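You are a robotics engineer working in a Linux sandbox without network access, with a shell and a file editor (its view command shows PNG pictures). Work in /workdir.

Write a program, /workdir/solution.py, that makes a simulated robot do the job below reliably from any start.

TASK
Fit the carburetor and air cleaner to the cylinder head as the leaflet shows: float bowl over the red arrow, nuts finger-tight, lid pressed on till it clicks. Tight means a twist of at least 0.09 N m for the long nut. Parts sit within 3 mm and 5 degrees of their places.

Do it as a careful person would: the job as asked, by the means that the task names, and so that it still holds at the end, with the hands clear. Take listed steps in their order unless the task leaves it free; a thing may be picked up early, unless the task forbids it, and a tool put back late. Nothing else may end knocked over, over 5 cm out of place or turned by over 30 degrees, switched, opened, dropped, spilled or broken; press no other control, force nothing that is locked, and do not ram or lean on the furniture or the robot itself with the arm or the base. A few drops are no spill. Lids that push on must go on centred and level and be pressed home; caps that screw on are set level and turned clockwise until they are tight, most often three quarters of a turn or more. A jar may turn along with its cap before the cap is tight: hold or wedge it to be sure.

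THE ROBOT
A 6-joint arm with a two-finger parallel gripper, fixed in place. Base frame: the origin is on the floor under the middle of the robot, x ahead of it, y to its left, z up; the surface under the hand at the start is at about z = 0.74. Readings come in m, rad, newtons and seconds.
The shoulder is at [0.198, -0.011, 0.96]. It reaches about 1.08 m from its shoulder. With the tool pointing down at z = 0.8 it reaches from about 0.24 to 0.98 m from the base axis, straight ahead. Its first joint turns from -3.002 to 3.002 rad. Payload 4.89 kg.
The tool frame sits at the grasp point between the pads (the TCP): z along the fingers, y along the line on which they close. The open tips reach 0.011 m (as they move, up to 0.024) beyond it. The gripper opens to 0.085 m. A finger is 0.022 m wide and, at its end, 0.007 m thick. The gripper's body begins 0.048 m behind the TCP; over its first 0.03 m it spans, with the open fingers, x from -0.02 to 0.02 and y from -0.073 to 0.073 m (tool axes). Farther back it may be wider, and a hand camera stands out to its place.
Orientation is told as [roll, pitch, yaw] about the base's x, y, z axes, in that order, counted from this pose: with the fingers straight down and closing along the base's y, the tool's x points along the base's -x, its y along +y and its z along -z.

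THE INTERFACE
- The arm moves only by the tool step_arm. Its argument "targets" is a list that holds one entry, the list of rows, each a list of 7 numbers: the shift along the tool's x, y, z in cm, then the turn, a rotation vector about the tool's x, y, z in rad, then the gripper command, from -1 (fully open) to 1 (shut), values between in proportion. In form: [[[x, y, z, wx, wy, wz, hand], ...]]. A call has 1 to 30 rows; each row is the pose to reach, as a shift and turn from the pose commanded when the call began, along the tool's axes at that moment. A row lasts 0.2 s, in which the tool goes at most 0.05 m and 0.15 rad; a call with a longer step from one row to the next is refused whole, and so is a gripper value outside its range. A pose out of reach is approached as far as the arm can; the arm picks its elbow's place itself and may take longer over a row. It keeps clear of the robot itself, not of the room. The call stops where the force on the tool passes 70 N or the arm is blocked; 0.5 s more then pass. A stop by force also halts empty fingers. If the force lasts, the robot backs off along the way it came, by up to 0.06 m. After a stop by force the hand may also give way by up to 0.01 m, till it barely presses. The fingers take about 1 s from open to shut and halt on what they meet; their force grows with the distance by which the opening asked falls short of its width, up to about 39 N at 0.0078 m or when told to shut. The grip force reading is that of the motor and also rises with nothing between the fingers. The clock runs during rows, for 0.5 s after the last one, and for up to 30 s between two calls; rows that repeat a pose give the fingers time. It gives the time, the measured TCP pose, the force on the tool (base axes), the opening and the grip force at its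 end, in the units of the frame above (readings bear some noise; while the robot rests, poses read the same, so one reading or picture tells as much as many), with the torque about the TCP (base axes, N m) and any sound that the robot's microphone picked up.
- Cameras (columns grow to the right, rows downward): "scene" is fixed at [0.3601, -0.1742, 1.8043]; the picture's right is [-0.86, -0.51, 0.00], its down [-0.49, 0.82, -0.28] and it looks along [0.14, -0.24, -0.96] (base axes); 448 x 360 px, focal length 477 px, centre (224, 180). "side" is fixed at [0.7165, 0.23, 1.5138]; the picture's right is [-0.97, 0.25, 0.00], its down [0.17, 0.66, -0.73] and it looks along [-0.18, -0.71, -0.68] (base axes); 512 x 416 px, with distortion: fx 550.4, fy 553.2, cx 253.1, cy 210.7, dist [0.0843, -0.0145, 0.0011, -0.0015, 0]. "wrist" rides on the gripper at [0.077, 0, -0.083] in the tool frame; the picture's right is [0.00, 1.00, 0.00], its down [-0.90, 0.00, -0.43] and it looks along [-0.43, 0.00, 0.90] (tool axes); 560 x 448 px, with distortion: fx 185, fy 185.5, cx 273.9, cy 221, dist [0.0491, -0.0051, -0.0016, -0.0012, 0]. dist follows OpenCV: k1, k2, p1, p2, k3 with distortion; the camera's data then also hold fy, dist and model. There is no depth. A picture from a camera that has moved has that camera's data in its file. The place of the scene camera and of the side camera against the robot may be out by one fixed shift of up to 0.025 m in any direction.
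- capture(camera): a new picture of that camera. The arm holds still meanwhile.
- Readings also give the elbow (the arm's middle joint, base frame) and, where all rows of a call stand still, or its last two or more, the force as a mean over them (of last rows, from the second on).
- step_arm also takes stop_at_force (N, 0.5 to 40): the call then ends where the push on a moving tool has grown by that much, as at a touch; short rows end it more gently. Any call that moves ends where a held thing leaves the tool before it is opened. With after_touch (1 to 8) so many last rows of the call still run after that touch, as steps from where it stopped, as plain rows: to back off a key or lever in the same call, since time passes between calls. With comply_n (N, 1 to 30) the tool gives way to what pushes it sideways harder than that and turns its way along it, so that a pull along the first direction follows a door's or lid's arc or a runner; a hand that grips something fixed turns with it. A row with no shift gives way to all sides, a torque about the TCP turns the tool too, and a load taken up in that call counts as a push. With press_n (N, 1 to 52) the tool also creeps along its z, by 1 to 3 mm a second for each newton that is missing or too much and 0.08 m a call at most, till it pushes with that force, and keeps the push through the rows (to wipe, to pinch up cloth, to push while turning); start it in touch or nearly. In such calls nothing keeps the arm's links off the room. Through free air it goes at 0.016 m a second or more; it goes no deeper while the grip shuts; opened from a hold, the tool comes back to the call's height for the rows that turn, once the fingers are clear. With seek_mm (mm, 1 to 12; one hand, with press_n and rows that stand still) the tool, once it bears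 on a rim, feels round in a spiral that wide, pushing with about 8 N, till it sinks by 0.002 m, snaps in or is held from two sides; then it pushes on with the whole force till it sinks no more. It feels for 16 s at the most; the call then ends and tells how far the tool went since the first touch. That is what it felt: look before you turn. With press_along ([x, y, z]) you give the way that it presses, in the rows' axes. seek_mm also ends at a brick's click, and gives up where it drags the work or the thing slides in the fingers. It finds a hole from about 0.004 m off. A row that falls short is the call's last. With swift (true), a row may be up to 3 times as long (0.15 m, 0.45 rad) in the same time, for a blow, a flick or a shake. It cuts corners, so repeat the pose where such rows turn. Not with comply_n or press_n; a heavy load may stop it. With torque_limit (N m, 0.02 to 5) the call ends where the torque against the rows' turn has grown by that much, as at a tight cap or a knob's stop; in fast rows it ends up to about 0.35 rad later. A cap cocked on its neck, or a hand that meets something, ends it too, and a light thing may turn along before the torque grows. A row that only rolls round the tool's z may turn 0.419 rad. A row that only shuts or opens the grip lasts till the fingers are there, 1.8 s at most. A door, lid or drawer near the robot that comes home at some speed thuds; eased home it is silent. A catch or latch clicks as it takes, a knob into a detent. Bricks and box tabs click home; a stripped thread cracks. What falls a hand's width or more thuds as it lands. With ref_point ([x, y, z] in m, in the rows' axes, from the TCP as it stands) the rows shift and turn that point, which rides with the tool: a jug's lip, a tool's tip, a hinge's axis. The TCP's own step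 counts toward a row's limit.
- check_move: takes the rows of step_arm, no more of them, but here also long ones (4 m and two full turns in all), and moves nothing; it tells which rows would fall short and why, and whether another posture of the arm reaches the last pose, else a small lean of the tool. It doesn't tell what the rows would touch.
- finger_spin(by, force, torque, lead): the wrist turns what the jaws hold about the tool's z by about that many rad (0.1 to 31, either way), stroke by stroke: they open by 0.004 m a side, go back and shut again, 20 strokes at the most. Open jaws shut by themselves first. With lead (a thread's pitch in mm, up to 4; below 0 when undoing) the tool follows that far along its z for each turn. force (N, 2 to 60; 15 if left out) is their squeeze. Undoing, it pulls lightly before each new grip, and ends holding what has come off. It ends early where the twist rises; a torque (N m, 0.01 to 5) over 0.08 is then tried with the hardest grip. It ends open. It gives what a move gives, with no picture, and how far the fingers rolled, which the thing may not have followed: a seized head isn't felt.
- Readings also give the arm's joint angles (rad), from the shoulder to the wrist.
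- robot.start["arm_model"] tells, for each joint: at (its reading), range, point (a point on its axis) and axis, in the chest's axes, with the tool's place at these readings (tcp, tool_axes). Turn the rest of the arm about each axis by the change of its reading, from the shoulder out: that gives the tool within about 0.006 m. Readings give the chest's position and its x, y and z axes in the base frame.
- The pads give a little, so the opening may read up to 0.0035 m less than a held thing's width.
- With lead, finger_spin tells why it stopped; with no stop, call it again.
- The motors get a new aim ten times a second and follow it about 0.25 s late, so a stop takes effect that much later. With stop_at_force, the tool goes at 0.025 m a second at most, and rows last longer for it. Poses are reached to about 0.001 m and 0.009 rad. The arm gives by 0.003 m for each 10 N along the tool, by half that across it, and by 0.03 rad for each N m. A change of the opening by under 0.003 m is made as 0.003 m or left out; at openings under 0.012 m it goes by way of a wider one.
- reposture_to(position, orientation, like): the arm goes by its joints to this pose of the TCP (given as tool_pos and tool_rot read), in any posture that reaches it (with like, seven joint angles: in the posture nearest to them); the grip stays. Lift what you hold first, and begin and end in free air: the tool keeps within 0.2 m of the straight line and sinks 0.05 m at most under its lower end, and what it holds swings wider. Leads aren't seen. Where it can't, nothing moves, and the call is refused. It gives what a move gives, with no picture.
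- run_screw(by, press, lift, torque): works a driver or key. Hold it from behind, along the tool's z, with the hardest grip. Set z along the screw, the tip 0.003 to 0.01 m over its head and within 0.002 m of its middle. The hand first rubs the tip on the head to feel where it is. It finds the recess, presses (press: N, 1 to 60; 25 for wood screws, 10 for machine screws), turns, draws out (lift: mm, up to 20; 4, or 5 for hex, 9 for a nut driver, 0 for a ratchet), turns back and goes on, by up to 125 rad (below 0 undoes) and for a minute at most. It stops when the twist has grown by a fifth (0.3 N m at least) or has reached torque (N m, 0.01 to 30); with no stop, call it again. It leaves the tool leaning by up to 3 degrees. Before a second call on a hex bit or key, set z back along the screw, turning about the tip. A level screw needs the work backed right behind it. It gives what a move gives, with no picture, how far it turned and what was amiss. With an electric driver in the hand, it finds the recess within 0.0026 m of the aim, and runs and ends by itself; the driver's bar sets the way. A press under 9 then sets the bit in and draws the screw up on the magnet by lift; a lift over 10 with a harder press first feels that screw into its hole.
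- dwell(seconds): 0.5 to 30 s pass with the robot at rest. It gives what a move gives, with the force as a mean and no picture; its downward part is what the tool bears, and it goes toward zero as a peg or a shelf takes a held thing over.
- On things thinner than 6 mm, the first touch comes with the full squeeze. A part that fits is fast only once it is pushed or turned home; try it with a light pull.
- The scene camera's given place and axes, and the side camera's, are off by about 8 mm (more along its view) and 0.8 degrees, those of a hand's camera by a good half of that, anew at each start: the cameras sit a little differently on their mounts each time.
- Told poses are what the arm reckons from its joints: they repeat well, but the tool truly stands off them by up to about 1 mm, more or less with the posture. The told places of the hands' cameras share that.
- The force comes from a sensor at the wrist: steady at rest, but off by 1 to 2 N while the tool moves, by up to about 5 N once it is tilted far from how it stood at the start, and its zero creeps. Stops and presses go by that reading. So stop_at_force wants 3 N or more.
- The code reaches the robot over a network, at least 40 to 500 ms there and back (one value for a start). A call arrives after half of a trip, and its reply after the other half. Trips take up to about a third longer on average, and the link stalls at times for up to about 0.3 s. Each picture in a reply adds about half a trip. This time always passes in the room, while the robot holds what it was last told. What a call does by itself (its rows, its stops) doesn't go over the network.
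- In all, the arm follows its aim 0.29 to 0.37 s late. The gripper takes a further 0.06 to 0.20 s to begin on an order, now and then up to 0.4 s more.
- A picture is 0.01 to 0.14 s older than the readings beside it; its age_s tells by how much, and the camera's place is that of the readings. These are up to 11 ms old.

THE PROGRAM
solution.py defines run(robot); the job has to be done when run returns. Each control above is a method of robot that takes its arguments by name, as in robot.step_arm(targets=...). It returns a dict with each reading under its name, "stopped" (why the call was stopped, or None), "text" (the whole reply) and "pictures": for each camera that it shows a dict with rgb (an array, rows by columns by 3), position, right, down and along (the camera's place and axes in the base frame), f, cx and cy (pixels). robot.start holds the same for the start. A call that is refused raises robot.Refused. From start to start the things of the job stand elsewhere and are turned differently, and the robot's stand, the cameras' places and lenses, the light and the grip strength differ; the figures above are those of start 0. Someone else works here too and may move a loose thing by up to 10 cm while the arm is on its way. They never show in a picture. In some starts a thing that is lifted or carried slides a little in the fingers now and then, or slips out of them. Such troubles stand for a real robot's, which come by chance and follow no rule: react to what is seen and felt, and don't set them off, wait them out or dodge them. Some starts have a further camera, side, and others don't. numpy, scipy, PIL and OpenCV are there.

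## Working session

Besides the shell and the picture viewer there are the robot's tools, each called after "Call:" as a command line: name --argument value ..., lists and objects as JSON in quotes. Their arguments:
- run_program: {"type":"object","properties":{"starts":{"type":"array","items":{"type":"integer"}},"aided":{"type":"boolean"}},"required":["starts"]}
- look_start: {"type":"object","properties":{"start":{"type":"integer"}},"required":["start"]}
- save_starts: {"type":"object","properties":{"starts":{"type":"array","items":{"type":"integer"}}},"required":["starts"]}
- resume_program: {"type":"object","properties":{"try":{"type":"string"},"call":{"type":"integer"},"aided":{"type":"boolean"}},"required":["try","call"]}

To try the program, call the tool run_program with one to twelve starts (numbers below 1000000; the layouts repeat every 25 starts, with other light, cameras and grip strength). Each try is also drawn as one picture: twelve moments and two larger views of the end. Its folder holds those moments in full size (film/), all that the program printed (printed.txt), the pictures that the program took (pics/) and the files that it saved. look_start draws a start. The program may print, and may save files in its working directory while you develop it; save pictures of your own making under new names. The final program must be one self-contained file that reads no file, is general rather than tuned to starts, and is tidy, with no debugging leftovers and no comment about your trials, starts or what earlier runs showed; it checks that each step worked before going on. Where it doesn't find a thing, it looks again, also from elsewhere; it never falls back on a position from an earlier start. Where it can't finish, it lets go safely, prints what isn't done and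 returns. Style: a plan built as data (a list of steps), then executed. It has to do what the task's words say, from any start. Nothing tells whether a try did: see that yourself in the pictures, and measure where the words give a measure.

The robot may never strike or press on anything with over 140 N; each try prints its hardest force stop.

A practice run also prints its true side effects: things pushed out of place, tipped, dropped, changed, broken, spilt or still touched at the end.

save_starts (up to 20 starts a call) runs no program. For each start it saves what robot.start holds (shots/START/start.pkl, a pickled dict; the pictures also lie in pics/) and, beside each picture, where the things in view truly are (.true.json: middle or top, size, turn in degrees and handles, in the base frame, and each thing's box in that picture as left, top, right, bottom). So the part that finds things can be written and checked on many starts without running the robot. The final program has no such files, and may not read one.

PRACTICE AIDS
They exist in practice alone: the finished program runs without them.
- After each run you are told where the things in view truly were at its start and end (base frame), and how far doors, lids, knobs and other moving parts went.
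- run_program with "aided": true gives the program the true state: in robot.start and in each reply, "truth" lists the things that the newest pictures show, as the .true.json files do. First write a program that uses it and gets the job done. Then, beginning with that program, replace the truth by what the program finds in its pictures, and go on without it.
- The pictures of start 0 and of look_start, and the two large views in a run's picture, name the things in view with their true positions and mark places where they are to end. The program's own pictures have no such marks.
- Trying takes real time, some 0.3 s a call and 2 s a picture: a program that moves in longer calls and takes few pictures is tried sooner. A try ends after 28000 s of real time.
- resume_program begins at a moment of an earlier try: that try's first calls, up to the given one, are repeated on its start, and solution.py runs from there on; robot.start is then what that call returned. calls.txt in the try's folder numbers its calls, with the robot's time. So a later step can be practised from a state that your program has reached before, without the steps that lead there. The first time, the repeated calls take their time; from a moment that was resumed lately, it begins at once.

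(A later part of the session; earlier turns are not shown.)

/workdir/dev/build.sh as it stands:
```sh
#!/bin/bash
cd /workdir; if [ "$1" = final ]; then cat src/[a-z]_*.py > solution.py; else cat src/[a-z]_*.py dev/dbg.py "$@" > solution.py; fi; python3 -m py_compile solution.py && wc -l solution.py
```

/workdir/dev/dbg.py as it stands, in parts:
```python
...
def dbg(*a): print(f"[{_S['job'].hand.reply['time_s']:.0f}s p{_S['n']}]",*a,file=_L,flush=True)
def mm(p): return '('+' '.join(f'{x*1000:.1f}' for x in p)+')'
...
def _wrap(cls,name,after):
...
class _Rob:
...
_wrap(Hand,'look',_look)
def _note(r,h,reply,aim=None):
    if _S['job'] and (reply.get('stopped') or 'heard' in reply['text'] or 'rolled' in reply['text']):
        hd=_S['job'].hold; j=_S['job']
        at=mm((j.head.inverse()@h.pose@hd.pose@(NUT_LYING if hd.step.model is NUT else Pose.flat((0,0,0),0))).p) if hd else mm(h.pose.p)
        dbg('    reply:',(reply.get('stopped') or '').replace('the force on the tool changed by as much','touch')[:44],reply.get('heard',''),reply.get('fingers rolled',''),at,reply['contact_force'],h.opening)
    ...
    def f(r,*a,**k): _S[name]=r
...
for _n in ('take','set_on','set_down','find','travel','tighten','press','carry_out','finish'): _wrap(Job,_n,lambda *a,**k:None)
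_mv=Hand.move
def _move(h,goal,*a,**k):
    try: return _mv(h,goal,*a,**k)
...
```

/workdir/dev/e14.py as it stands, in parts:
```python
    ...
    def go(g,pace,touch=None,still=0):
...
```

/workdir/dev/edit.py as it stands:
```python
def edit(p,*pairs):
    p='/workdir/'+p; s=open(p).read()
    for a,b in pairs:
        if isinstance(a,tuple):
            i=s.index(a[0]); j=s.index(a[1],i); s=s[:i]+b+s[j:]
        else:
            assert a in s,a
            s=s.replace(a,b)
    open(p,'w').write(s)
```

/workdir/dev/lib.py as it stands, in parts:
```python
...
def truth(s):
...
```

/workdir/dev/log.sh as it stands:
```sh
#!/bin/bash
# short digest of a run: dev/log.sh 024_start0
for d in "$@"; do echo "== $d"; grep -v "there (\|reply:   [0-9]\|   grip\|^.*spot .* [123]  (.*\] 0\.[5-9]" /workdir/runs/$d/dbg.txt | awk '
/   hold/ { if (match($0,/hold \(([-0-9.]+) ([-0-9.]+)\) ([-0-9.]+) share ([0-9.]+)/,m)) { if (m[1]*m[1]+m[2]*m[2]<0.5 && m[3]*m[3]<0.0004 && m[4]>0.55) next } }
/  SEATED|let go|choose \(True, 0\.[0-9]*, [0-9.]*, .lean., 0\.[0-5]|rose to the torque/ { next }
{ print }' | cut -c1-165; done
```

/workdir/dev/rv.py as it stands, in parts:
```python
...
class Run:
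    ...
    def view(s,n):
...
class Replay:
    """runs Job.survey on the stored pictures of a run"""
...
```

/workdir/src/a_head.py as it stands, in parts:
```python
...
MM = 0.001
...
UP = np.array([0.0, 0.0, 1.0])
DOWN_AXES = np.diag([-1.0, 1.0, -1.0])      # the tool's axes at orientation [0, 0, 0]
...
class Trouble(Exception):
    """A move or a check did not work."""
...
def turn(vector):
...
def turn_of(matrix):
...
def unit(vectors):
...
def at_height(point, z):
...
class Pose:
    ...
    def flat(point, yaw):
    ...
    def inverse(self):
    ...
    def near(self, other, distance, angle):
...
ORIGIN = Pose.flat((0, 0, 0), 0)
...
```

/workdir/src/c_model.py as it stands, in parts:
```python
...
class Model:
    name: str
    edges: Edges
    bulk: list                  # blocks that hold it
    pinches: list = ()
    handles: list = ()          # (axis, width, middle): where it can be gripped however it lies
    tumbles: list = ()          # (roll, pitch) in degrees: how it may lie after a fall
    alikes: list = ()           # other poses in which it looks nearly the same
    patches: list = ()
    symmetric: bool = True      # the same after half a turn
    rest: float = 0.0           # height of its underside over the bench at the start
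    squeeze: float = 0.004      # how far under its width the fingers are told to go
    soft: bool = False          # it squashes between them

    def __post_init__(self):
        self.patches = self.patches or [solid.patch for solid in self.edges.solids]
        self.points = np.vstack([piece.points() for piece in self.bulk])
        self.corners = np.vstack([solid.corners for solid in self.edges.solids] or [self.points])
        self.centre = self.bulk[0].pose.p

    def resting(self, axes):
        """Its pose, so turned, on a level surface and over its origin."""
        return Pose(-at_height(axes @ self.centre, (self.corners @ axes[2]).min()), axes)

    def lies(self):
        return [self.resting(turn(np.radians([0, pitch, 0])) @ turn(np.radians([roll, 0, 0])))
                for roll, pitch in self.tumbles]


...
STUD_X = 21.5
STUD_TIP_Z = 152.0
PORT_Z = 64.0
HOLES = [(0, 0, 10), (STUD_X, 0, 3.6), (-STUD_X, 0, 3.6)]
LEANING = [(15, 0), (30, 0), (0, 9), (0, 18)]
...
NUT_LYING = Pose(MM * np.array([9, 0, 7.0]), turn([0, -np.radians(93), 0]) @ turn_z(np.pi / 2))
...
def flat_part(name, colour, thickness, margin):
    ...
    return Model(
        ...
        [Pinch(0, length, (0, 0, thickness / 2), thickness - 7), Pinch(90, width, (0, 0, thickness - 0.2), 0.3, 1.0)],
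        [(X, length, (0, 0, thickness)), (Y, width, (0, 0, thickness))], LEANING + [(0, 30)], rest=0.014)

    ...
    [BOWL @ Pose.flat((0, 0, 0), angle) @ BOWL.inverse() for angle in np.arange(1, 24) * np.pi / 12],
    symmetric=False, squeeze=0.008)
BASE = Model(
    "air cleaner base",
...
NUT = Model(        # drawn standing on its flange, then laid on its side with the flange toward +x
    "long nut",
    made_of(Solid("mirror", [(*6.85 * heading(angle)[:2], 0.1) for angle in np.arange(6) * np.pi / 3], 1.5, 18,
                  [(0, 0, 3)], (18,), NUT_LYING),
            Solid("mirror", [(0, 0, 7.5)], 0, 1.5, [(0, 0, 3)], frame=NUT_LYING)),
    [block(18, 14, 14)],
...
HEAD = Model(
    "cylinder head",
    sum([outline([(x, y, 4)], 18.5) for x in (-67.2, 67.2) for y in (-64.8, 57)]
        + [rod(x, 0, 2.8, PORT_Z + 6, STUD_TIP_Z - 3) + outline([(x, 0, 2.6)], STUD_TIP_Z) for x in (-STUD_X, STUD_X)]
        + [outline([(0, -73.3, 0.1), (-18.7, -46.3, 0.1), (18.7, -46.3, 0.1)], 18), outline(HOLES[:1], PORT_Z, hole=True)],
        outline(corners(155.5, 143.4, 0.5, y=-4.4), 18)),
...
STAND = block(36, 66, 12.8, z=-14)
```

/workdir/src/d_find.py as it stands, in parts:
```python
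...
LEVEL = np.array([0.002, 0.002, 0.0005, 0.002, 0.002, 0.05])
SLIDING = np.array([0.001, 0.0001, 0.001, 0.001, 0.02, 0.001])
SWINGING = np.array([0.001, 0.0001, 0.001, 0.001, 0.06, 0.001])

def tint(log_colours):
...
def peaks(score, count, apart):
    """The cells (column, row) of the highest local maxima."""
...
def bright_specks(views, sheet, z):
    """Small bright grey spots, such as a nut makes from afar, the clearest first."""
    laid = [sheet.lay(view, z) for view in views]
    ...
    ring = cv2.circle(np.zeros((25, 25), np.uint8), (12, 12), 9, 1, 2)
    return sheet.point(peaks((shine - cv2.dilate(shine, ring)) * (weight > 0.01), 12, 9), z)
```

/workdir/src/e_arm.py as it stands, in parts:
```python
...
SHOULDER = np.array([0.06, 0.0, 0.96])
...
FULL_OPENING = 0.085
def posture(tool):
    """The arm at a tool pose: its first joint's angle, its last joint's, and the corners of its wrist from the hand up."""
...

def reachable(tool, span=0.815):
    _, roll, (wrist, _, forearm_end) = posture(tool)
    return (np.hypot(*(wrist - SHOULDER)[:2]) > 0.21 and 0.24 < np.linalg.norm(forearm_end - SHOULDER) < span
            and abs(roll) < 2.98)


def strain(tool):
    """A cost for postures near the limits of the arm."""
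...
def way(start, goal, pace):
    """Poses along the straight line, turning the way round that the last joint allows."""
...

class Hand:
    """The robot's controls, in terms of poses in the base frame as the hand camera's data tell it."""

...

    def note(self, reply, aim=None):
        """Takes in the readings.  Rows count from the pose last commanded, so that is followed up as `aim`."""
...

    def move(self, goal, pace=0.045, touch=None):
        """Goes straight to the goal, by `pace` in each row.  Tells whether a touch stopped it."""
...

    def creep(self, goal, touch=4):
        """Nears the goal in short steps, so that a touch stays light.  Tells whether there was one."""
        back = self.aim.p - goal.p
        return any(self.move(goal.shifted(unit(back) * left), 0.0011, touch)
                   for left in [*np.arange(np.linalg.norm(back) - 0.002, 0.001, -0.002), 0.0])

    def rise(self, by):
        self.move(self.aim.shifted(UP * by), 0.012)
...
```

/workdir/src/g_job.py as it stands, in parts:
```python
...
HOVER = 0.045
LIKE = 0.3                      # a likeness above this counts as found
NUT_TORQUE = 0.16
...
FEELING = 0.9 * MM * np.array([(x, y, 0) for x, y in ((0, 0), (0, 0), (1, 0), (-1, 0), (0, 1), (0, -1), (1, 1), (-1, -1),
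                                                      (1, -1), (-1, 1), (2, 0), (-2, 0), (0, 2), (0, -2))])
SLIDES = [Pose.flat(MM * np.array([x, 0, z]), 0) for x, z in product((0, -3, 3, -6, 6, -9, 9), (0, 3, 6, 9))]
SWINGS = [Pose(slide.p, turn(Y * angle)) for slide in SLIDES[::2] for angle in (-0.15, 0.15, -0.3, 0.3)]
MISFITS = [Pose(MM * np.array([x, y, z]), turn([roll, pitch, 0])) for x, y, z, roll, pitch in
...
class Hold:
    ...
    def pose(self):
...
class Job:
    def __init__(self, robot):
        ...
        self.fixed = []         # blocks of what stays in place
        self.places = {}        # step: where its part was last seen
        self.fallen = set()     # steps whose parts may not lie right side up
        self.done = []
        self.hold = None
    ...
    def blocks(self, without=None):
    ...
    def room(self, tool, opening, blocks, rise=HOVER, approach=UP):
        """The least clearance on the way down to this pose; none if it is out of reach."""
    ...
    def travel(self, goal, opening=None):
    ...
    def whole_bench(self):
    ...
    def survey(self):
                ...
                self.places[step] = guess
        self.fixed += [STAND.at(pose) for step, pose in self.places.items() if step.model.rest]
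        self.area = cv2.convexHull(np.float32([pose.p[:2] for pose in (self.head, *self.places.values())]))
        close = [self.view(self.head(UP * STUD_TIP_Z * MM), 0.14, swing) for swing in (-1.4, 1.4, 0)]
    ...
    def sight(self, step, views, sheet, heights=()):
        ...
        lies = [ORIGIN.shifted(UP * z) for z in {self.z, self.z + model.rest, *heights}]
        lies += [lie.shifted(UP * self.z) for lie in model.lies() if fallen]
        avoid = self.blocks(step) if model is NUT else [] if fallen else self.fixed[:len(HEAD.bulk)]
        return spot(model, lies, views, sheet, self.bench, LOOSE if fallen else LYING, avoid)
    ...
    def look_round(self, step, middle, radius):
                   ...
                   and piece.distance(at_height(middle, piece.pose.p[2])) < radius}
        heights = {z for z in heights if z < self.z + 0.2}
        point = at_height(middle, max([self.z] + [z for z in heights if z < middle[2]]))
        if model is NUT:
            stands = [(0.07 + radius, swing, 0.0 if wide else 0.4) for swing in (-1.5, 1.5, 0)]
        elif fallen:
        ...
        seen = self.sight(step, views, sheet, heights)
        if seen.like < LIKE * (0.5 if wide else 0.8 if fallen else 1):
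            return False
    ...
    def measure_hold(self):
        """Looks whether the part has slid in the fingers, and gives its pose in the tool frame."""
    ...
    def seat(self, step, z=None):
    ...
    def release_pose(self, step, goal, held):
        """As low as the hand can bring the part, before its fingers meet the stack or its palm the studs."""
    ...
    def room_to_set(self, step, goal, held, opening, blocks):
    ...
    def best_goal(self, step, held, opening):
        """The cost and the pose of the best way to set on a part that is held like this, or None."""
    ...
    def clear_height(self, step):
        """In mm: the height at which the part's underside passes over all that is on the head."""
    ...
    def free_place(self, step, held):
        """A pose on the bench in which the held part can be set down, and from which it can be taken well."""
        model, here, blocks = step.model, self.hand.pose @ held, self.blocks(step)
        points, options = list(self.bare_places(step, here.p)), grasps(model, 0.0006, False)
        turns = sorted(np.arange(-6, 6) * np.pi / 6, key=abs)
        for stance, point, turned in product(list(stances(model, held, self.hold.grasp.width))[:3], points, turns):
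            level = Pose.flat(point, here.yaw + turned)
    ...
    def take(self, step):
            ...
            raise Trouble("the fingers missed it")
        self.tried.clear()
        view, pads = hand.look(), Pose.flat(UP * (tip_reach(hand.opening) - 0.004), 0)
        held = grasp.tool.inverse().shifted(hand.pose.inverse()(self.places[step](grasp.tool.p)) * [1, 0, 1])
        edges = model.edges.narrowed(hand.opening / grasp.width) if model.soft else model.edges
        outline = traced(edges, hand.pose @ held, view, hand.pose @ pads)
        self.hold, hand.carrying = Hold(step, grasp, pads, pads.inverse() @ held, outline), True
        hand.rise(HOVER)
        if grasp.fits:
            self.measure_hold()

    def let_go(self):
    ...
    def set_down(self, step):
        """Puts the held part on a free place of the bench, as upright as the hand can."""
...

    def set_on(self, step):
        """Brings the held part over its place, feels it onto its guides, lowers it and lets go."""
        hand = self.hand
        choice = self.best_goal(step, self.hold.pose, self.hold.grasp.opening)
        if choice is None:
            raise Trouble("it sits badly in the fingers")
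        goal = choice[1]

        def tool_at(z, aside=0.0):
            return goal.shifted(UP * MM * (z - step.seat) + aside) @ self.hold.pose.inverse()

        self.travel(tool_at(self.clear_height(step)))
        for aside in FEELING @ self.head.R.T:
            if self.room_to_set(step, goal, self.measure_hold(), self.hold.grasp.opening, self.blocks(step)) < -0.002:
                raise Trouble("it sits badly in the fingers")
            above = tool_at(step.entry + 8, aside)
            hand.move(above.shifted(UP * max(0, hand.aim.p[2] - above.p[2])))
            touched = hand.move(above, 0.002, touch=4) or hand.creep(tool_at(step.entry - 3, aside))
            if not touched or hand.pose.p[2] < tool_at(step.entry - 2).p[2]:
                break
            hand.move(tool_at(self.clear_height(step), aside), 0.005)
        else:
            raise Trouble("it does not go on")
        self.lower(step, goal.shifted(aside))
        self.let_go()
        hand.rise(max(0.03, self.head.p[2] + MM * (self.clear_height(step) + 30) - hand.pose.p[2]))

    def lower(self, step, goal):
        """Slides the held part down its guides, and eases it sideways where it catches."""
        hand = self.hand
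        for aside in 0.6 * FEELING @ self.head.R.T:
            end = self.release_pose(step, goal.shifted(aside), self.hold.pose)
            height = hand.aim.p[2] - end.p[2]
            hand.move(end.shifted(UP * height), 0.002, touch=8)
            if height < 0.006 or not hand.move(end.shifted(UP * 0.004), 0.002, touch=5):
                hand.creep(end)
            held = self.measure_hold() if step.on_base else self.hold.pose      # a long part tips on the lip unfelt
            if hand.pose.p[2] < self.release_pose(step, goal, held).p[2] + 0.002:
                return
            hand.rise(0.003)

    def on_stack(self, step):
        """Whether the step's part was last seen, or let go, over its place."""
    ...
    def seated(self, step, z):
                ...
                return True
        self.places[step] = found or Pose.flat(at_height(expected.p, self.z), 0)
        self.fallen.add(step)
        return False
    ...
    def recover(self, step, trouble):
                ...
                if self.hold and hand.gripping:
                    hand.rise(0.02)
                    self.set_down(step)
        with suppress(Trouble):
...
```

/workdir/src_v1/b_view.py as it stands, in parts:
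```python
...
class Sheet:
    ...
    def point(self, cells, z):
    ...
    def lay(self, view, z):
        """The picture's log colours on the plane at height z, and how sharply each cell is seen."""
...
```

```bash
cd /workdir && cat dev/t14.py dev/plan.py; cat dev/lib.py
```

```text
exec(open('/workdir/dev/rv.py').read())
def one(d):
    k=int(d.split('start')[1]); r=Run('/workdir/runs/'+d); j=Replay(r,k); t=time.time(); out=[]
    s0=j.sight
    def sight(step,*a):
        s=s0(step,*a); out.append(f'{s.like:.2f}'); return s
    j.sight=sight; j.survey(); T=truth(k); txt=f'{d} {time.time()-t:.0f}s fixed {len(j.fixed)} head {j.head.gap_to(r.head)[0]*1000:.2f} '+' '.join(out)+' | '
    for s in PLAN:
        if s not in j.places: txt+=f'MISSING {s.model.name} '; continue
        p=j.places[s]; c=p((s.model.corners.min(0)+s.model.corners.max(0))/2); t=min((t for t in T if t['name']==s.model.name),key=lambda t:np.linalg.norm(t['centre']-c))
        txt+=f"{np.hypot(*(t['centre']-c)[:2])*1000:.0f}"+('' if s.model is NUT else f"/{np.degrees(wrap(p.yaw-np.radians(t['yaw']),np.pi*(2-s.model.symmetric))):.0f}")+' '
    return txt
if __name__=='__main__':
    from multiprocessing import Pool
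    cv2.setNumThreads(0)
    with Pool(2) as p:
        for l in p.imap(one,sys.argv[1:]): print(l)
exec(open('/workdir/dev/lib.py').read())
HEADS=pickle.load(open('/workdir/dev/heads.pkl','rb'))
OFFS={'insulator block':(0,12),'carburetor':(2.5,-11.2)}
class Rob:
    def __init__(s,k): s.start=pickle.load(open(f'/workdir/shots/{k}/start.pkl','rb'))
def relayout(j,rng):
    """positions as in another layout, jittered, with new turns, not overlapping"""
    k=int(rng.integers(25)); o,_=make(k); new={}; obs=[b for b in j.fixed]
    def clear(bl): return all(b.distance(a.pose.p)>0.015 and a.distance(b.pose.p)>0.02 for a in obs for b in bl) and all(a.distance(np.linspace(b.points(),b.points()[::-1][[2,1,0]*9] if 0 else np.roll(b.points(),3,0),4).reshape(-1,3)).min()>0.006 for a in obs for b in bl)
    rel={s:o.head.inverse()@p for s,p in o.places.items()}; G=[s for s in PLAN if s.model.rest]
    for s in [PLAN[2]]+[s for s in PLAN if s not in G]:
        for _ in range(300):
            p=j.head@Pose.flat(rel[s].p+[*rng.normal(0,.035,2),0],rel[s].yaw+rng.normal(0,.3) if s in G else rng.uniform(-np.pi,np.pi))
            ps={q:p@rel[s].inverse()@rel[q] for q in G} if s in G else {s:p}
            bl=[b.at(v) for q,v in ps.items() for b in q.model.bulk+([STAND] if q in G else [])]
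            if clear(bl) and all(.33<np.hypot(*v.p[:2])<(1.07 if s not in G else .98) for v in ps.values()): break
        new.update(ps); obs+=bl
    j.places=new
def make(k,seed=0,jit=0.0):
    rng=np.random.default_rng(seed*100+k); j=Job(Rob(k)); h=j.hand; T=truth(k); log=[]
    j.head=Pose.flat(at_height(HEADS[k][0],.74),np.round(HEADS[k][1]/(np.pi/4))*np.pi/4); j.fixed=[b.at(j.head) for b in HEAD.bulk]
    for t in T:
        if t['name']=='carburetor leaflet':
            y=np.radians(t['yaw']); j.fixed+=[b.at(Pose.flat(at_height(t['centre'],.74)-.091*heading(y+np.pi/2),y)) for b in LEAFLET.bulk]; break
    for s in PLAN:
        t=next(t for t in T if t['name']==s.model.name); T.remove(t)
        y=np.radians(t['yaw']) if s.model is not NUT else rng.uniform(-np.pi,np.pi); o=OFFS.get(s.model.name,(0,0))
        j.places[s]=Pose.flat(at_height(t['centre'],.74+s.model.rest)-turn_z(y)@[o[0]*MM,o[1]*MM,0],y)
    if seed>=10: relayout(j,rng)
    j.fixed+=[STAND.at(p) for s,p in j.places.items() if s.model.rest]
    j.area=cv2.convexHull(np.float32([p.p[:2] for p in (j.head,*j.places.values())]))
    j.calls=0
    def follow(poses,**o):
        j.calls+=1
        for p in poses:
            if not (np.linalg.norm(posture(p)[2][2]-SHOULDER)<0.816 and abs(posture(p)[1])<3.05): log.append(f'UNREACH {np.linalg.norm(posture(p)[2][2]-SHOULDER):.3f} {posture(p)[1]:.2f}'); break
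        h.pose=h.aim=poses[-1]; h.opening=max(h.asked,j.hold.grasp.width if j.hold else 0); h.gripping=True; h.reply=dict(stopped=None,text='heard twist')
    h.follow=follow; h.look=lambda:None; h.order=lambda *a,**k:None
    j.still_there=lambda *a:True; j.measure_hold=lambda:j.hold.pose
    def find(step): j.view(at_height(j.places[step].p,j.z),0.15,0)
    j.find=find
    ch=j.grasp_for
    def grasp_for(step):
        g=ch(step); pose=j.places[step]
        if g.cost>(0.6 if step.model is not NUT else 0.9): log.append(f"{step.model.name[-9:]}:{'' if g.fits else 'FETCH '}c{g.cost:.2f} l{np.degrees(lean_of(pose@g.tool)):.0f} o{(g.opening-g.width)*1000:.0f}")
        return g
    j.grasp_for=grasp_for
    def recover(s,t):
        log.append(f'!!{s.model.name}: {t} (held {bool(j.hold)})'); j.hold=None; j.places[s]=j.goals(s)[0]; j.hand.pose=j.hand.aim=Pose(j.head(UP*.3),tool_axes(bearing(j.head.p)))
    j.recover=recover
    return j,log
def traced(*a): return None
def fit(e,g,*a): return g,1.0
def best_fit(e,g,*a): return g,1.0
def colour_match(*a): return 1.0
def colours_at(p,*a): return np.zeros((len(p),3))
def test(k,seed=0):
    j,log=make(k,seed); t=time.time()
    try: [j.view(j.head(UP*STUD_TIP_Z*MM),0.14,s) for s in (-1.4,1.4,0)]
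    except Trouble as e: log.append(f'!!HEADVIEW {e}')
    for s in PLAN:
        try: j.carry_out(s)
        except Trouble as e: log.append(f'!!!{e}')
        j.done.append(s)
    return f'{k}/{seed} {time.time()-t:.0f}s '+' | '.join(log)
if __name__=='__main__':
    from multiprocessing import Pool
    ks=eval(sys.argv[1]) if len(sys.argv)>1 else range(25); seeds=eval(sys.argv[2]) if len(sys.argv)>2 else [0]
    with Pool(2) as p:
        for l in p.starmap(test,[(k,s) for s in seeds for k in ks],1): print(l)
import glob,json,pickle,sys,time,os
src=''.join(open(f).read() for f in sorted(glob.glob('/workdir/src/*.py')))
exec(compile(src,'all','exec'))
np.set_printoptions(precision=4,suppress=True,linewidth=200)
def truth(s):
    T={}
    for c in ['scene','wrist','side']:
        for t in json.load(open(f'/workdir/shots/{s%25}/pics/000_{c}.true.json'))['things']:
            T[(t['name'],tuple(t['centre']))]=t
    return list(T.values())
def loadpic(fn):
    p=json.load(open(fn[:-4]+'.json')); p['rgb']=cv2.imread(fn)[...,::-1].copy(); return p
_d=pickle.load(open('/workdir/shots/0/start.pkl','rb'))
_M=View(_d['pictures']['wrist']).told
_m=_d['arm_model']
MOUNT=Pose(np.array(_d['tool_pos']),DOWN_AXES).inverse()@_M
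def mkview(p,fix=np.zeros(6),opening=0.085):
    t=View(p).told@MOUNT.inverse()
    return View(p,fix,t,opening)
def loadrun(d,cam='wrist'): return [loadpic(f) for f in sorted(glob.glob(d+f'/pics/*_{cam}.png'))]
def grid(ims,cols,fn='/workdir/v/a.png',gamma=0.75):
    ims=list(ims); H=max(i.shape[0] for i in ims); W=max(i.shape[1] for i in ims)
    ims=[np.pad(i,((0,H-i.shape[0]),(0,W-i.shape[1]),(0,0))) for i in ims]
    while len(ims)%cols: ims.append(ims[0]*0)
    M=np.vstack([np.hstack(ims[i:i+cols]) for i in range(0,len(ims),cols)])
    cv2.imwrite(fn,(255*(M/255.)**gamma).astype(np.uint8)[...,::-1])
```

```bash
cd /workdir && export OMP_NUM_THREADS=1 OPENBLAS_NUM_THREADS=1 && cat > dev/t17.py <<'E'
exec(open('/workdir/dev/rv.py').read())
def one(d):
    k=int(d.split('start')[1]); r=Run('/workdir/runs/'+d); j=Replay(r,k); vs=[r.view(n) for n in range(1,10)]; T=truth(k)
    import importlib
    sheet=j.whole_bench(); z=r.z+.009
    laid = [sheet.lay(view, z) for view in vs]
    weight = sum(sharpness ** 2 for _, sharpness in laid)
    shine = sum(tint(colours) @ np.float32([0.5, -1.2, 1.0]) * sharpness ** 2 for colours, sharpness in laid)
    shine = cv2.GaussianBlur(shine / (weight + 1e-6), (0, 0), 1.6)
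    ring = cv2.circle(np.zeros((25, 25), np.uint8), (12, 12), 9, 1, 2)
    sc=(shine - cv2.dilate(shine, ring)) * (weight > 0.01); out=[]
    sd=cv2.dilate(shine,ring)-cv2.erode(shine,ring)
    for c in peaks(sc,14,9):
        p=sheet.point(c,z); dn=min(np.hypot(*(t['centre']-p)[:2]) for t in T if t['name']=='long nut')
        other=min(np.hypot(*(t['centre']-p)[:2]) for t in T if t['name']!='long nut'); dh=np.hypot(*(p-r.head.p)[:2])
        if dn>.012 and (other<.05 or dh<.1): continue
        out.append(f"{'*' if dn<.012 else ''}{sc[c[1],c[0]]:.2f}/h{dh:.2f}/r{np.hypot(*(p-SHOULDER)[:2]):.2f}/w{weight[c[1],c[0]]:.2f}/v{sd[c[1],c[0]]:.2f}")
    return d+' '+' '.join(out[:5])
if __name__=='__main__':
    from multiprocessing import Pool
    cv2.setNumThreads(0)
    with Pool(2) as p:
        for l in p.imap(one,sys.argv[1:]): print(l)
E
python3 dev/t17.py 024_start{0,1,2,3} 028_start{4,5} 029_start{6,7,8} 033_start{6,7,9,10}
```

```text
024_start0 *0.56/h0.41/r0.73/w0.65/v0.17 *0.36/h0.12/r0.72/w1.14/v0.15 0.25/h0.62/r0.61/w0.02/v2.05 0.16/h0.62/r1.15/w0.01/v0.72 0.10/h0.61/r0.85/w0.27/v0.38
024_start1 *0.45/h0.28/r0.79/w0.57/v0.13 0.32/h0.74/r1.31/w0.02/v0.44 *0.30/h0.10/r0.82/w0.84/v0.17 0.12/h0.53/r0.64/w0.02/v0.41 0.12/h0.75/r1.38/w0.02/v0.12
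024_start2 *0.51/h0.45/r0.63/w0.49/v0.22 *0.34/h0.36/r0.72/w0.50/v0.15 0.27/h0.60/r0.60/w0.14/v1.64 0.07/h0.61/r0.77/w0.18/v0.37 0.05/h0.47/r0.99/w0.09/v0.13
024_start3 *0.45/h0.50/r0.90/w0.15/v0.18 *0.41/h0.39/r0.81/w0.87/v0.19 0.12/h1.01/r1.27/w0.01/v0.18 0.07/h0.43/r1.13/w0.09/v0.10 0.06/h0.43/r0.95/w0.10/v0.11
028_start4 *0.48/h0.21/r0.68/w1.50/v0.08 *0.46/h0.13/r0.74/w1.21/v0.16 0.20/h0.60/r0.64/w0.20/v0.55 0.12/h0.80/r1.17/w0.05/v0.27 0.10/h0.50/r0.93/w0.15/v0.82
028_start5 *0.60/h0.33/r0.51/w1.47/v0.09 *0.49/h0.19/r0.63/w1.62/v0.12 0.08/h0.39/r1.10/w0.06/v0.22 0.07/h0.50/r1.16/w0.08/v0.13 0.07/h0.63/r0.48/w0.03/v0.79
029_start6 *0.60/h0.38/r0.67/w0.86/v0.19 *0.28/h0.12/r0.86/w0.54/v0.16 0.08/h0.47/r1.19/w0.06/v0.15 0.06/h0.38/r1.09/w0.09/v0.24 0.06/h0.52/r1.25/w0.04/v0.83
029_start7 *0.41/h0.37/r0.83/w0.55/v0.17 *0.26/h0.52/r0.99/w0.15/v0.28 0.20/h0.62/r1.26/w0.03/v0.59 0.10/h0.60/r1.28/w0.02/v0.30 0.08/h0.67/r1.28/w0.04/v0.15
029_start8 *0.51/h0.13/r0.62/w1.56/v0.11 *0.26/h0.43/r0.78/w0.54/v0.19 0.11/h0.79/r1.22/w0.01/v0.38 0.08/h0.61/r0.67/w0.26/v0.39 0.08/h0.46/r1.10/w0.06/v0.14
033_start6 *0.60/h0.38/r0.67/w0.86/v0.19 *0.27/h0.12/r0.86/w0.54/v0.17 0.09/h0.52/r1.25/w0.04/v0.80 0.08/h0.47/r1.19/w0.06/v0.15 0.06/h0.38/r1.09/w0.09/v0.25
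033_start7 *0.42/h0.37/r0.83/w0.55/v0.16 *0.26/h0.52/r0.99/w0.15/v0.25 0.10/h0.59/r1.28/w0.02/v0.45 0.09/h0.61/r1.26/w0.03/v0.69 0.07/h0.67/r1.28/w0.04/v0.17
033_start9 *0.47/h0.24/r0.71/w1.01/v0.09 0.42/h0.61/r0.54/w0.02/v0.49 *0.32/h0.43/r0.89/w0.36/v0.21 0.09/h0.63/r0.56/w0.02/v1.62 0.08/h0.51/r1.15/w0.06/v0.76
033_start10 *0.42/h0.27/r0.61/w1.39/v0.11 *0.37/h0.36/r0.79/w0.64/v0.16 0.10/h0.45/r1.15/w0.05/v0.29 0.08/h0.48/r1.02/w0.12/v0.27 0.06/h0.61/r1.11/w0.08/v1.46
```

```bash
cd /workdir && cp -r src src_v2 && cat > /tmp/ed1.py <<'E'
import sys; sys.path.insert(0,'/workdir/dev')
from edit import edit
edit('src/d_find.py',
 ('''    """Small bright grey spots, such as a nut makes from afar, the clearest first."""''',
  '''    """Small bright grey spots on an even ground, such as a nut makes from afar, the clearest first."""'''),
 ('''    return sheet.point(peaks((shine - cv2.dilate(shine, ring)) * (weight > 0.01), 12, 9), z)''',
  '''    high, low = cv2.dilate(shine, ring), cv2.erode(shine, ring)
    return sheet.point(peaks((shine - high) / (0.5 + high - low) * weight / (weight + 0.05), 12, 9), z)'''),
 ('SLIDING = np.array([0.001, 0.0001, 0.001, 0.001, 0.02, 0.001])','SLIDING = np.array([0.001, 0.0001, 0.001, 0.001, 0.02, 0.005])'),
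 ('SWINGING = np.array([0.001, 0.0001, 0.001, 0.001, 0.06, 0.001])','SWINGING = np.array([0.001, 0.0001, 0.001, 0.02, 0.06, 0.04])'))
edit('src/c_model.py',
 ('''    soft: bool = False          # it squashes between them
''','''    soft: bool = False          # it squashes between them
    like: float = 0.25          # from close by, a likeness above this counts as found
'''),
 ('LEANING + [(0, 30)], rest=0.014)','LEANING + [(0, 30)], rest=0.014, like=0.42)'),
 ('''    symmetric=False, squeeze=0.008)
HEAD''','''    symmetric=False, squeeze=0.008, like=0.42)
HEAD'''),
 ('STUD_TIP_Z = 152.0\n','STUD_TIP_Z = 152.0\nSHOULDER_Z = 134.0              # below this the studs are thicker\n'))
edit('src/e_arm.py',
 (('def reachable(','def strain('),'''def reachable(tool, span=0.815):
    swing, roll, (wrist, _, forearm_end) = posture(tool)
    return (np.hypot(*(wrist - SHOULDER)[:2]) > 0.21 and 0.24 < np.linalg.norm(forearm_end - SHOULDER) < span
            and abs(swing) < 1.82 and abs(roll) < 2.98)


'''),
 ('''class Hand:
''','''def nearest_between(start, goal, point):
    """The pose on the straight way that is nearest to the point."""
    step = start.inverse() @ goal
    share = np.clip(start.inverse()(point) @ step.p / max(step.p @ step.p, 1e-12), 0, 1)
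    return start @ Pose(share * step.p, turn(share * turn_of(step.R)))


class Hand:
'''),
 (('    def note(self','    def move(self'),'''    def note(self, reply):
        self.reply = reply
        axes = Rotation.from_euler("xyz", reply["tool_rot"]).as_matrix() @ DOWN_AXES
        self.aim = self.pose = Pose(reply["tool_pos"] + np.median(self.offsets[-9:], 0), axes)
        self.force = np.array(reply["contact_force"])
        self.opening = reply["grip_width"]
        self.gripping = reply["finger_force"] > 1.5

    def order(self, control, **arguments):
        try:
            self.note(getattr(self.robot, control)(**arguments))
        except self.robot.Refused as refusal:
            raise Trouble(f"the robot refused a move ({refusal})")

    def follow(self, poses, **options):
        """Runs rows on a straight way.  They count from the pose last commanded, which is followed up as `aim`."""
        start = self.aim
        steps = [start.inverse() @ pose for pose in poses]
        rows = [[*map(float, 100 * step.p), *map(float, turn_of(step.R)), float(1 - 2 * self.asked / FULL_OPENING)]
                for step in steps]
        self.order("step_arm", targets=[rows], **options)
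        aim = nearest_between(start, poses[-1], self.pose.p) if self.reply["stopped"] else poses[-1]
        if aim.near(self.pose, 0.003, 0.03):
            error = aim.inverse() @ self.pose
            far = not start.near(aim, 0.02, 0.05)       # in short moves the wrist stays where it is, within its play
            self.aim = aim @ Pose(error.p / 4, turn(far * turn_of(error.R) / 3))

'''),
 (('    def creep(self','    def rise(self'),'''    def creep(self, goal, touch=4):
        """Nears the goal in short steps, so that a touch stays light.  Tells whether there was one."""
        back, force = self.aim.p - goal.p, self.force
        return any(self.move(goal.shifted(unit(back) * left), 0.0011, touch) or (self.force - force) @ unit(back) > 2.2
                   for left in [*np.arange(np.linalg.norm(back) - 0.002, 0.001, -0.002), 0.0])

'''))
edit('src/g_job.py',
 ('LIKE = 0.3                      # a likeness above this counts as found','LIKE = 0.3                      # a likeness above this shows a thing that is expected there'),
 ('SWINGS = [Pose(slide.p, turn(Y * angle)) for slide in SLIDES[::2] for angle in (-0.15, 0.15, -0.3, 0.3)]',
  '''SWINGS = [Pose(slide.p, turn(swing)) for slide in SLIDES[::2]
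          for swing in np.outer((-0.15, 0.15, -0.3, 0.3), Y).tolist() + [Z * -0.1, Z * 0.1]]'''),
 ('''        self.places = {}        # step: where its part was last seen
''','''        self.places = {}        # step: where its part was last seen
        self.stands = {}        # step: where its part lay on the gasket stand
'''),
 ('''        self.fixed += [STAND.at(pose) for step, pose in self.places.items() if step.model.rest]
''','''        self.stands = {step: pose for step, pose in self.places.items() if step.model.rest}
        self.fixed += [STAND.at(pose) for pose in self.stands.values()]
'''),
 ('''        lies += [lie.shifted(UP * self.z) for lie in model.lies() if fallen]
''','''        lies += [lie.shifted(UP * z) for lie in model.lies() for z in (self.z, *heights)
                 if fallen and (z == self.z or lie.tilt < 0.6)]
'''),
 ('''        heights = {z for z in heights if z < self.z + 0.2}
''','''        heights = {z for z in heights if z < self.z + 0.2}
        if fallen and np.hypot(*(middle - self.head.p)[:2]) < 0.04:         # it may hang on the studs
            heights |= {self.seat(step, z).p[2] for z in np.arange(STUD_TIP_Z, step.seat, -13)}
'''),
 ('if seen.like < LIKE * (0.5 if wide else 0.8 if fallen else 1):','if seen.like < model.like * (0.6 if wide else 1):'),
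 ('''        turns = sorted(np.arange(-6, 6) * np.pi / 6, key=abs)
''','''        if step in self.stands and here.tilt < 0.1 and self.room(
                self.stands[step] @ held.inverse(), self.hold.grasp.opening, blocks) > 0:
            return self.stands[step]
        turns = sorted(np.arange(-6, 6) * np.pi / 6, key=abs)
'''),
 ('''        hand.rise(HOVER)
        if grasp.fits:
            self.measure_hold()
''','''        self.lift()
        if grasp.fits:
            self.measure_hold()

    def lift(self):
        """Raises the held part; from the head, till it is clear of the studs."""
        step = self.hold.step
        points = (self.head.inverse() @ self.hand.pose @ self.hold.pose)(step.model.points)
        on_head = np.hypot(*points[:, :2].T).min() < 0.035
        self.hand.rise(max(HOVER, on_head * (MM * self.clear_height(step) - points[:, 2].min())))
'''),
 (('    def set_on(self','    def on_stack(self'),'''    def set_on(self, step):
        """Brings the held part over its place, feels it onto its guides, lowers it and lets go."""
        hand = self.hand
        choice = self.best_goal(step, self.hold.pose, self.hold.grasp.opening)
        if choice is None:
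            raise Trouble("it sits badly in the fingers")
        goal, clear = choice[1], self.clear_height(step)
        self.travel(self.tool_at(step, goal, clear))
        goal = self.feel_past(step, goal, step.entry, clear, FEELING)
        if step.seat < SHOULDER_Z - 6:
            goal = self.feel_past(step, goal, SHOULDER_Z, SHOULDER_Z + 4, 0.7 * FEELING)
        self.lower(step, goal)
        self.let_go()
        hand.rise(max(0.03, self.head.p[2] + MM * (clear + 30) - hand.pose.p[2]))

    def tool_at(self, step, goal, z):
        """The tool's pose that has the held part over its goal, with the underside at height z (mm)."""
        return goal.shifted(UP * MM * (z - step.seat)) @ self.hold.pose.inverse()

    def feel_past(self, step, goal, z, retreat, offsets):
        """Feels the held part down past an edge at height z (mm).  Gives the goal, as far aside as that took."""
        hand = self.hand
        for attempt, aside in enumerate(offsets @ self.head.R.T):
            shifted = goal.shifted(aside)
            if attempt:
                hand.move(Pose(at_height(hand.aim.p, self.tool_at(step, goal, retreat).p[2]), hand.aim.R), 0.005)
            if attempt or z == step.entry:
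                if self.room_to_set(step, goal, self.measure_hold(), self.hold.grasp.opening, self.blocks(step)) < -0.002:
                    raise Trouble("it sits badly in the fingers")
            above = self.tool_at(step, shifted, min(z + 7, retreat))
            hand.move(above.shifted(UP * max(0, hand.aim.p[2] - above.p[2])), touch=8)
            touched = hand.move(above, 0.002, touch=4) or hand.creep(self.tool_at(step, shifted, z - 5))
            if not touched or hand.pose.p[2] < self.tool_at(step, goal, z - 3.5).p[2]:
                return shifted
        raise Trouble("it does not go on")

    def lower(self, step, goal):
        """Slides the held part down its guides, and eases it sideways where it catches."""
        hand = self.hand
        for aside in 0.7 * FEELING @ self.head.R.T:
            end = self.release_pose(step, goal.shifted(aside), self.hold.pose)
            height = hand.aim.p[2] - end.p[2]
            hand.move(end.shifted(UP * height), 0.002, touch=8)
            if height < 0.006 or not hand.move(end.shifted(UP * 0.004), 0.002, touch=5):
                hand.creep(end)
            held = self.measure_hold() if step.on_base else self.hold.pose      # a long part tips on the lip unfelt
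            if hand.pose.p[2] < self.release_pose(step, goal, held).p[2] + 0.002:
                return
            hand.rise(0.003)

'''),
 ('''                    hand.rise(0.02)
                    self.set_down(step)''','''                    self.lift()
                    self.set_down(step)'''),
 ('''        self.places[step] = found or Pose.flat(at_height(expected.p, self.z), 0)
''','''        self.places[step] = found or Pose.flat(at_height(expected.p, self.z), 0)
'''))
edit('dev/dbg.py',
 ('def _note(r,h,reply,aim=None):','def _note(r,h,reply):'),
 ("_mv=Hand.move\n","""_cr=Hand.creep
def _creep(h,goal,*a,**k):
    _S['forces']=[h.force[2]]; r=_cr(h,goal,*a,**k); f=_S.pop('forces'); j=_S['job']; hd=j.hold
    at=mm((j.head.inverse()@h.pose@hd.pose@(NUT_LYING if hd.step.model is NUT else ORIGIN)).p) if hd else mm(h.pose.p-goal.p)
    dbg('    creep','TOUCH' if r else 'free',at,' '.join(f'{x-f[0]:.1f}' for x in f[1:])); return r
Hand.creep=_creep
_wrap(Hand,'move',lambda r,h,*a,**k:_S.get('forces',[]).append(h.force[2]))
_mv=Hand.move
"""))
edit('dev/plan.py',("h.reply=dict(stopped=None,text='heard twist')","h.reply=dict(stopped=None,text='heard twist')"),
 ("    j.fixed+=[STAND.at(p) for s,p in j.places.items() if s.model.rest]\n","    j.stands={s:p for s,p in j.places.items() if s.model.rest}; j.fixed+=[STAND.at(p) for p in j.stands.values()]\n"))
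edit('dev/log.sh',('grep -v "there (','grep -v "creep free\\|there ('))
E
python3 /tmp/ed1.py && dev/build.sh && export OMP_NUM_THREADS=1 OPENBLAS_NUM_THREADS=1 && python3 dev/plan.py "range(25)" "[0]" | cut -c1-200
```

```text
1795 solution.py
0/0 7s 
1/0 10s tor block:c0.64 l23 o14 | long nut:FETCH c2.47 l8 o14
2/0 10s 
3/0 17s eaner lid:FETCH c3.41 l18 o14
4/0 9s cer plate:c1.32 l15 o14
5/0 10s arburetor:FETCH c4.39 l51 o14
6/0 12s or gasket:c0.83 l8 o5 | arburetor:FETCH c2.71 l45 o14 | long nut:FETCH c2.03 l0 o14
7/0 9s tor block:c0.91 l30 o14 | long nut:FETCH c2.26 l23 o14
8/0 10s cer plate:c0.71 l15 o14 | long nut:FETCH c2.04 l0 o14
9/0 8s 
10/0 10s cer plate:c0.74 l15 o8
11/0 17s long nut:FETCH c2.01 l0 o14 | long nut:FETCH c2.05 l0 o14
12/0 10s 
13/0 9s 
14/0 10s 
15/0 12s long nut:FETCH c2.00 l0 o14
16/0 12s long nut:c1.09 l23 o14 | long nut:FETCH c2.02 l0 o14
17/0 15s long nut:FETCH c2.24 l23 o14 | eaner lid:FETCH c4.12 l26 o14
18/0 10s long nut:c1.11 l23 o14
19/0 17s long nut:FETCH c2.15 l15 o14
20/0 7s long nut:c0.97 l23 o14
21/0 10s 
22/0 11s long nut:c0.97 l23 o14
23/0 10s tor block:c0.78 l30 o14
24/0 17s long nut:FETCH c2.15 l15 o14
```

```bash
cd /workdir && cat > /tmp/ed2.py <<'E'
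import sys; sys.path.insert(0,'/workdir/dev')
from edit import edit
edit('src/g_job.py',
 ('''        self.stands = {step: pose for step, pose in self.places.items() if step.model.rest}
        self.fixed += [STAND.at(pose) for pose in self.stands.values()]
''','''        self.fixed += [STAND.at(pose) for step, pose in self.places.items() if step.model.rest]
'''),
 ('# step: where its part lay on the gasket stand','# step: where its part was taken from the gasket stand'),
 ('''        if step in self.stands and here.tilt < 0.1 and self.room(
                self.stands[step] @ held.inverse(), self.hold.grasp.opening, blocks) > 0:
            return self.stands[step]
''',''),
 ('''        points, options = list(self.bare_places''','''        if step in self.stands and self.room(self.stands[step] @ held.inverse(), self.hold.grasp.opening, blocks) > 0:
            return self.stands[step]
        points, options = list(self.bare_places'''),
 ('"""A pose on the bench in which the held part can be set down, and from which it can be taken well."""',
  '"""A pose in which the held part can be set down, and from which it can be taken well."""'),
 ('''        self.tried.clear()
''','''        self.tried.clear()
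        if model.rest and grasp.fits:
            self.stands.setdefault(step, self.places[step])
'''))
edit('dev/plan.py',("    j.stands={s:p for s,p in j.places.items() if s.model.rest}; j.fixed+=[STAND.at(p) for p in j.stands.values()]\n","    j.fixed+=[STAND.at(p) for s,p in j.places.items() if s.model.rest]\n"))
E
python3 /tmp/ed2.py && dev/build.sh
```

```text
1795 solution.py
```

Call:
run_program --starts '[7,9]' --aided true

```text
start 7: the program ran to its end; ended at 1203 s after 537 calls; force stops 0; side effects: none; picture: runs/037_start7/film.png
truly, at the start (base frame, m): port gasket middle [0.805, -0.19, 0.755], turned -159.0 degrees; insulator block middle [1.043, -0.268, 0.747], turned 126.0 degrees; carburetor gasket middle [0.829, -0.251, 0.755], turned -159.0 degrees; carburetor middle [0.964, -0.406, 0.766], turned 44.0 degrees; spacer plate middle [0.852, -0.311, 0.756], turned -159.0 degrees; air cleaner base middle [0.527, -0.613, 0.746], turned 167.0 degrees; pleated filter middle [0.381, -0.722, 0.754], turned 94.0 degrees; foam pad middle [0.809, -0.509, 0.744], turned -1.0 degrees; long nut middle [0.486, -0.709, 0.747], turned 151.0 degrees; long nut middle [0.502, -0.889, 0.747], turned 92.0 degrees; air cleaner lid middle [0.464, -0.386, 0.761], turned 111.0 degrees; gasket stand middle [0.829, -0.25, 0.747], turned -159.0 degrees
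truly, at the end (base frame, m): port gasket middle [0.682, -0.4, 0.805], turned -135.0 degrees; insulator block middle [0.691, -0.409, 0.812], turned -135.0 degrees; carburetor gasket middle [0.682, -0.4, 0.82], turned -134.0 degrees; carburetor middle [0.672, -0.392, 0.847], turned -135.0 degrees; spacer plate middle [0.683, -0.4, 0.875], turned -135.0 degrees; air cleaner base middle [0.52, -0.374, 0.773], turned -179.0 degrees; pleated filter middle [0.381, -0.722, 0.754], turned 94.0 degrees; foam pad middle [0.809, -0.509, 0.744], turned -1.0 degrees; long nut middle [0.486, -0.709, 0.747], turned 151.0 degrees; long nut middle [0.502, -0.889, 0.747], turned 92.0 degrees; air cleaner lid middle [0.46, -0.386, 0.761], turned 112.0 degrees; gasket stand middle [0.829, -0.25, 0.747], turned -159.0 degrees; carburetor leaflet middle [0.869, -0.705, 0.873], turned -135.0 degrees
port gasket: fitted
insulator block: fitted
carburetor gasket: fitted
carburetor: fitted
spacer plate: fitted
air cleaner base: it slipped in the fingers
air cleaner base: it was not found
air cleaner base: it was not found
Stopped: the air cleaner base could not be fitted.  Not done: air cleaner base, long nut, long nut, pleated filter, foam pad, air cleaner lid.

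start 9: the program ran to its end; ended at 987 s after 459 calls; force stops 0; side effects: left timber offcut was pushed out of place; picture: runs/037_start9/film.png
truly, at the start (base frame, m): port gasket middle [0.749, -0.174, 0.755], turned -145.0 degrees; insulator block middle [0.888, -0.164, 0.747], turned -53.0 degrees; carburetor gasket middle [0.786, -0.228, 0.755], turned -145.0 degrees; carburetor middle [0.784, -0.046, 0.766], turned 142.0 degrees; spacer plate middle [0.824, -0.281, 0.756], turned -145.0 degrees; air cleaner base middle [0.611, -0.417, 0.746], turned 135.0 degrees; pleated filter middle [0.501, -0.569, 0.754], turned -74.0 degrees; foam pad middle [0.351, -0.347, 0.744], turned 62.0 degrees; long nut middle [0.55, -0.514, 0.747], turned 0.0 degrees; long nut middle [0.58, -0.723, 0.747], turned 159.0 degrees; air cleaner lid middle [0.481, -0.742, 0.761], turned 149.0 degrees
truly, at the end (base frame, m): port gasket middle [0.647, -0.293, 0.805], turned -135.0 degrees; insulator block middle [0.655, -0.302, 0.812], turned -135.0 degrees; carburetor gasket middle [0.647, -0.294, 0.82], turned -135.0 degrees; carburetor middle [0.637, -0.286, 0.847], turned -135.0 degrees; spacer plate middle [0.648, -0.294, 0.875], turned -135.0 degrees; air cleaner base middle [0.647, -0.294, 0.883], turned -135.0 degrees; pleated filter middle [0.501, -0.569, 0.754], turned -74.0 degrees; foam pad middle [0.351, -0.347, 0.744], turned 62.0 degrees; long nut middle [0.662, -0.278, 0.89], turned 89.0 degrees; long nut middle [0.58, -0.723, 0.747], turned 159.0 degrees; air cleaner lid middle [0.481, -0.742, 0.761], turned 149.0 degrees; carburetor leaflet middle [0.83, -0.594, 0.873], turned -135.0 degrees; gasket stand middle [0.786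, -0.227, 0.747], turned -145.0 degrees
port gasket: fitted
insulator block: fitted
carburetor gasket: fitted
carburetor: fitted
spacer plate: fitted
air cleaner base: fitted
long nut: fitted
long nut: it cannot be reached
long nut: it cannot be reached
Stopped: the long nut could not be fitted.  Not done: long nut, pleated filter, foam pad, air cleaner lid.
```

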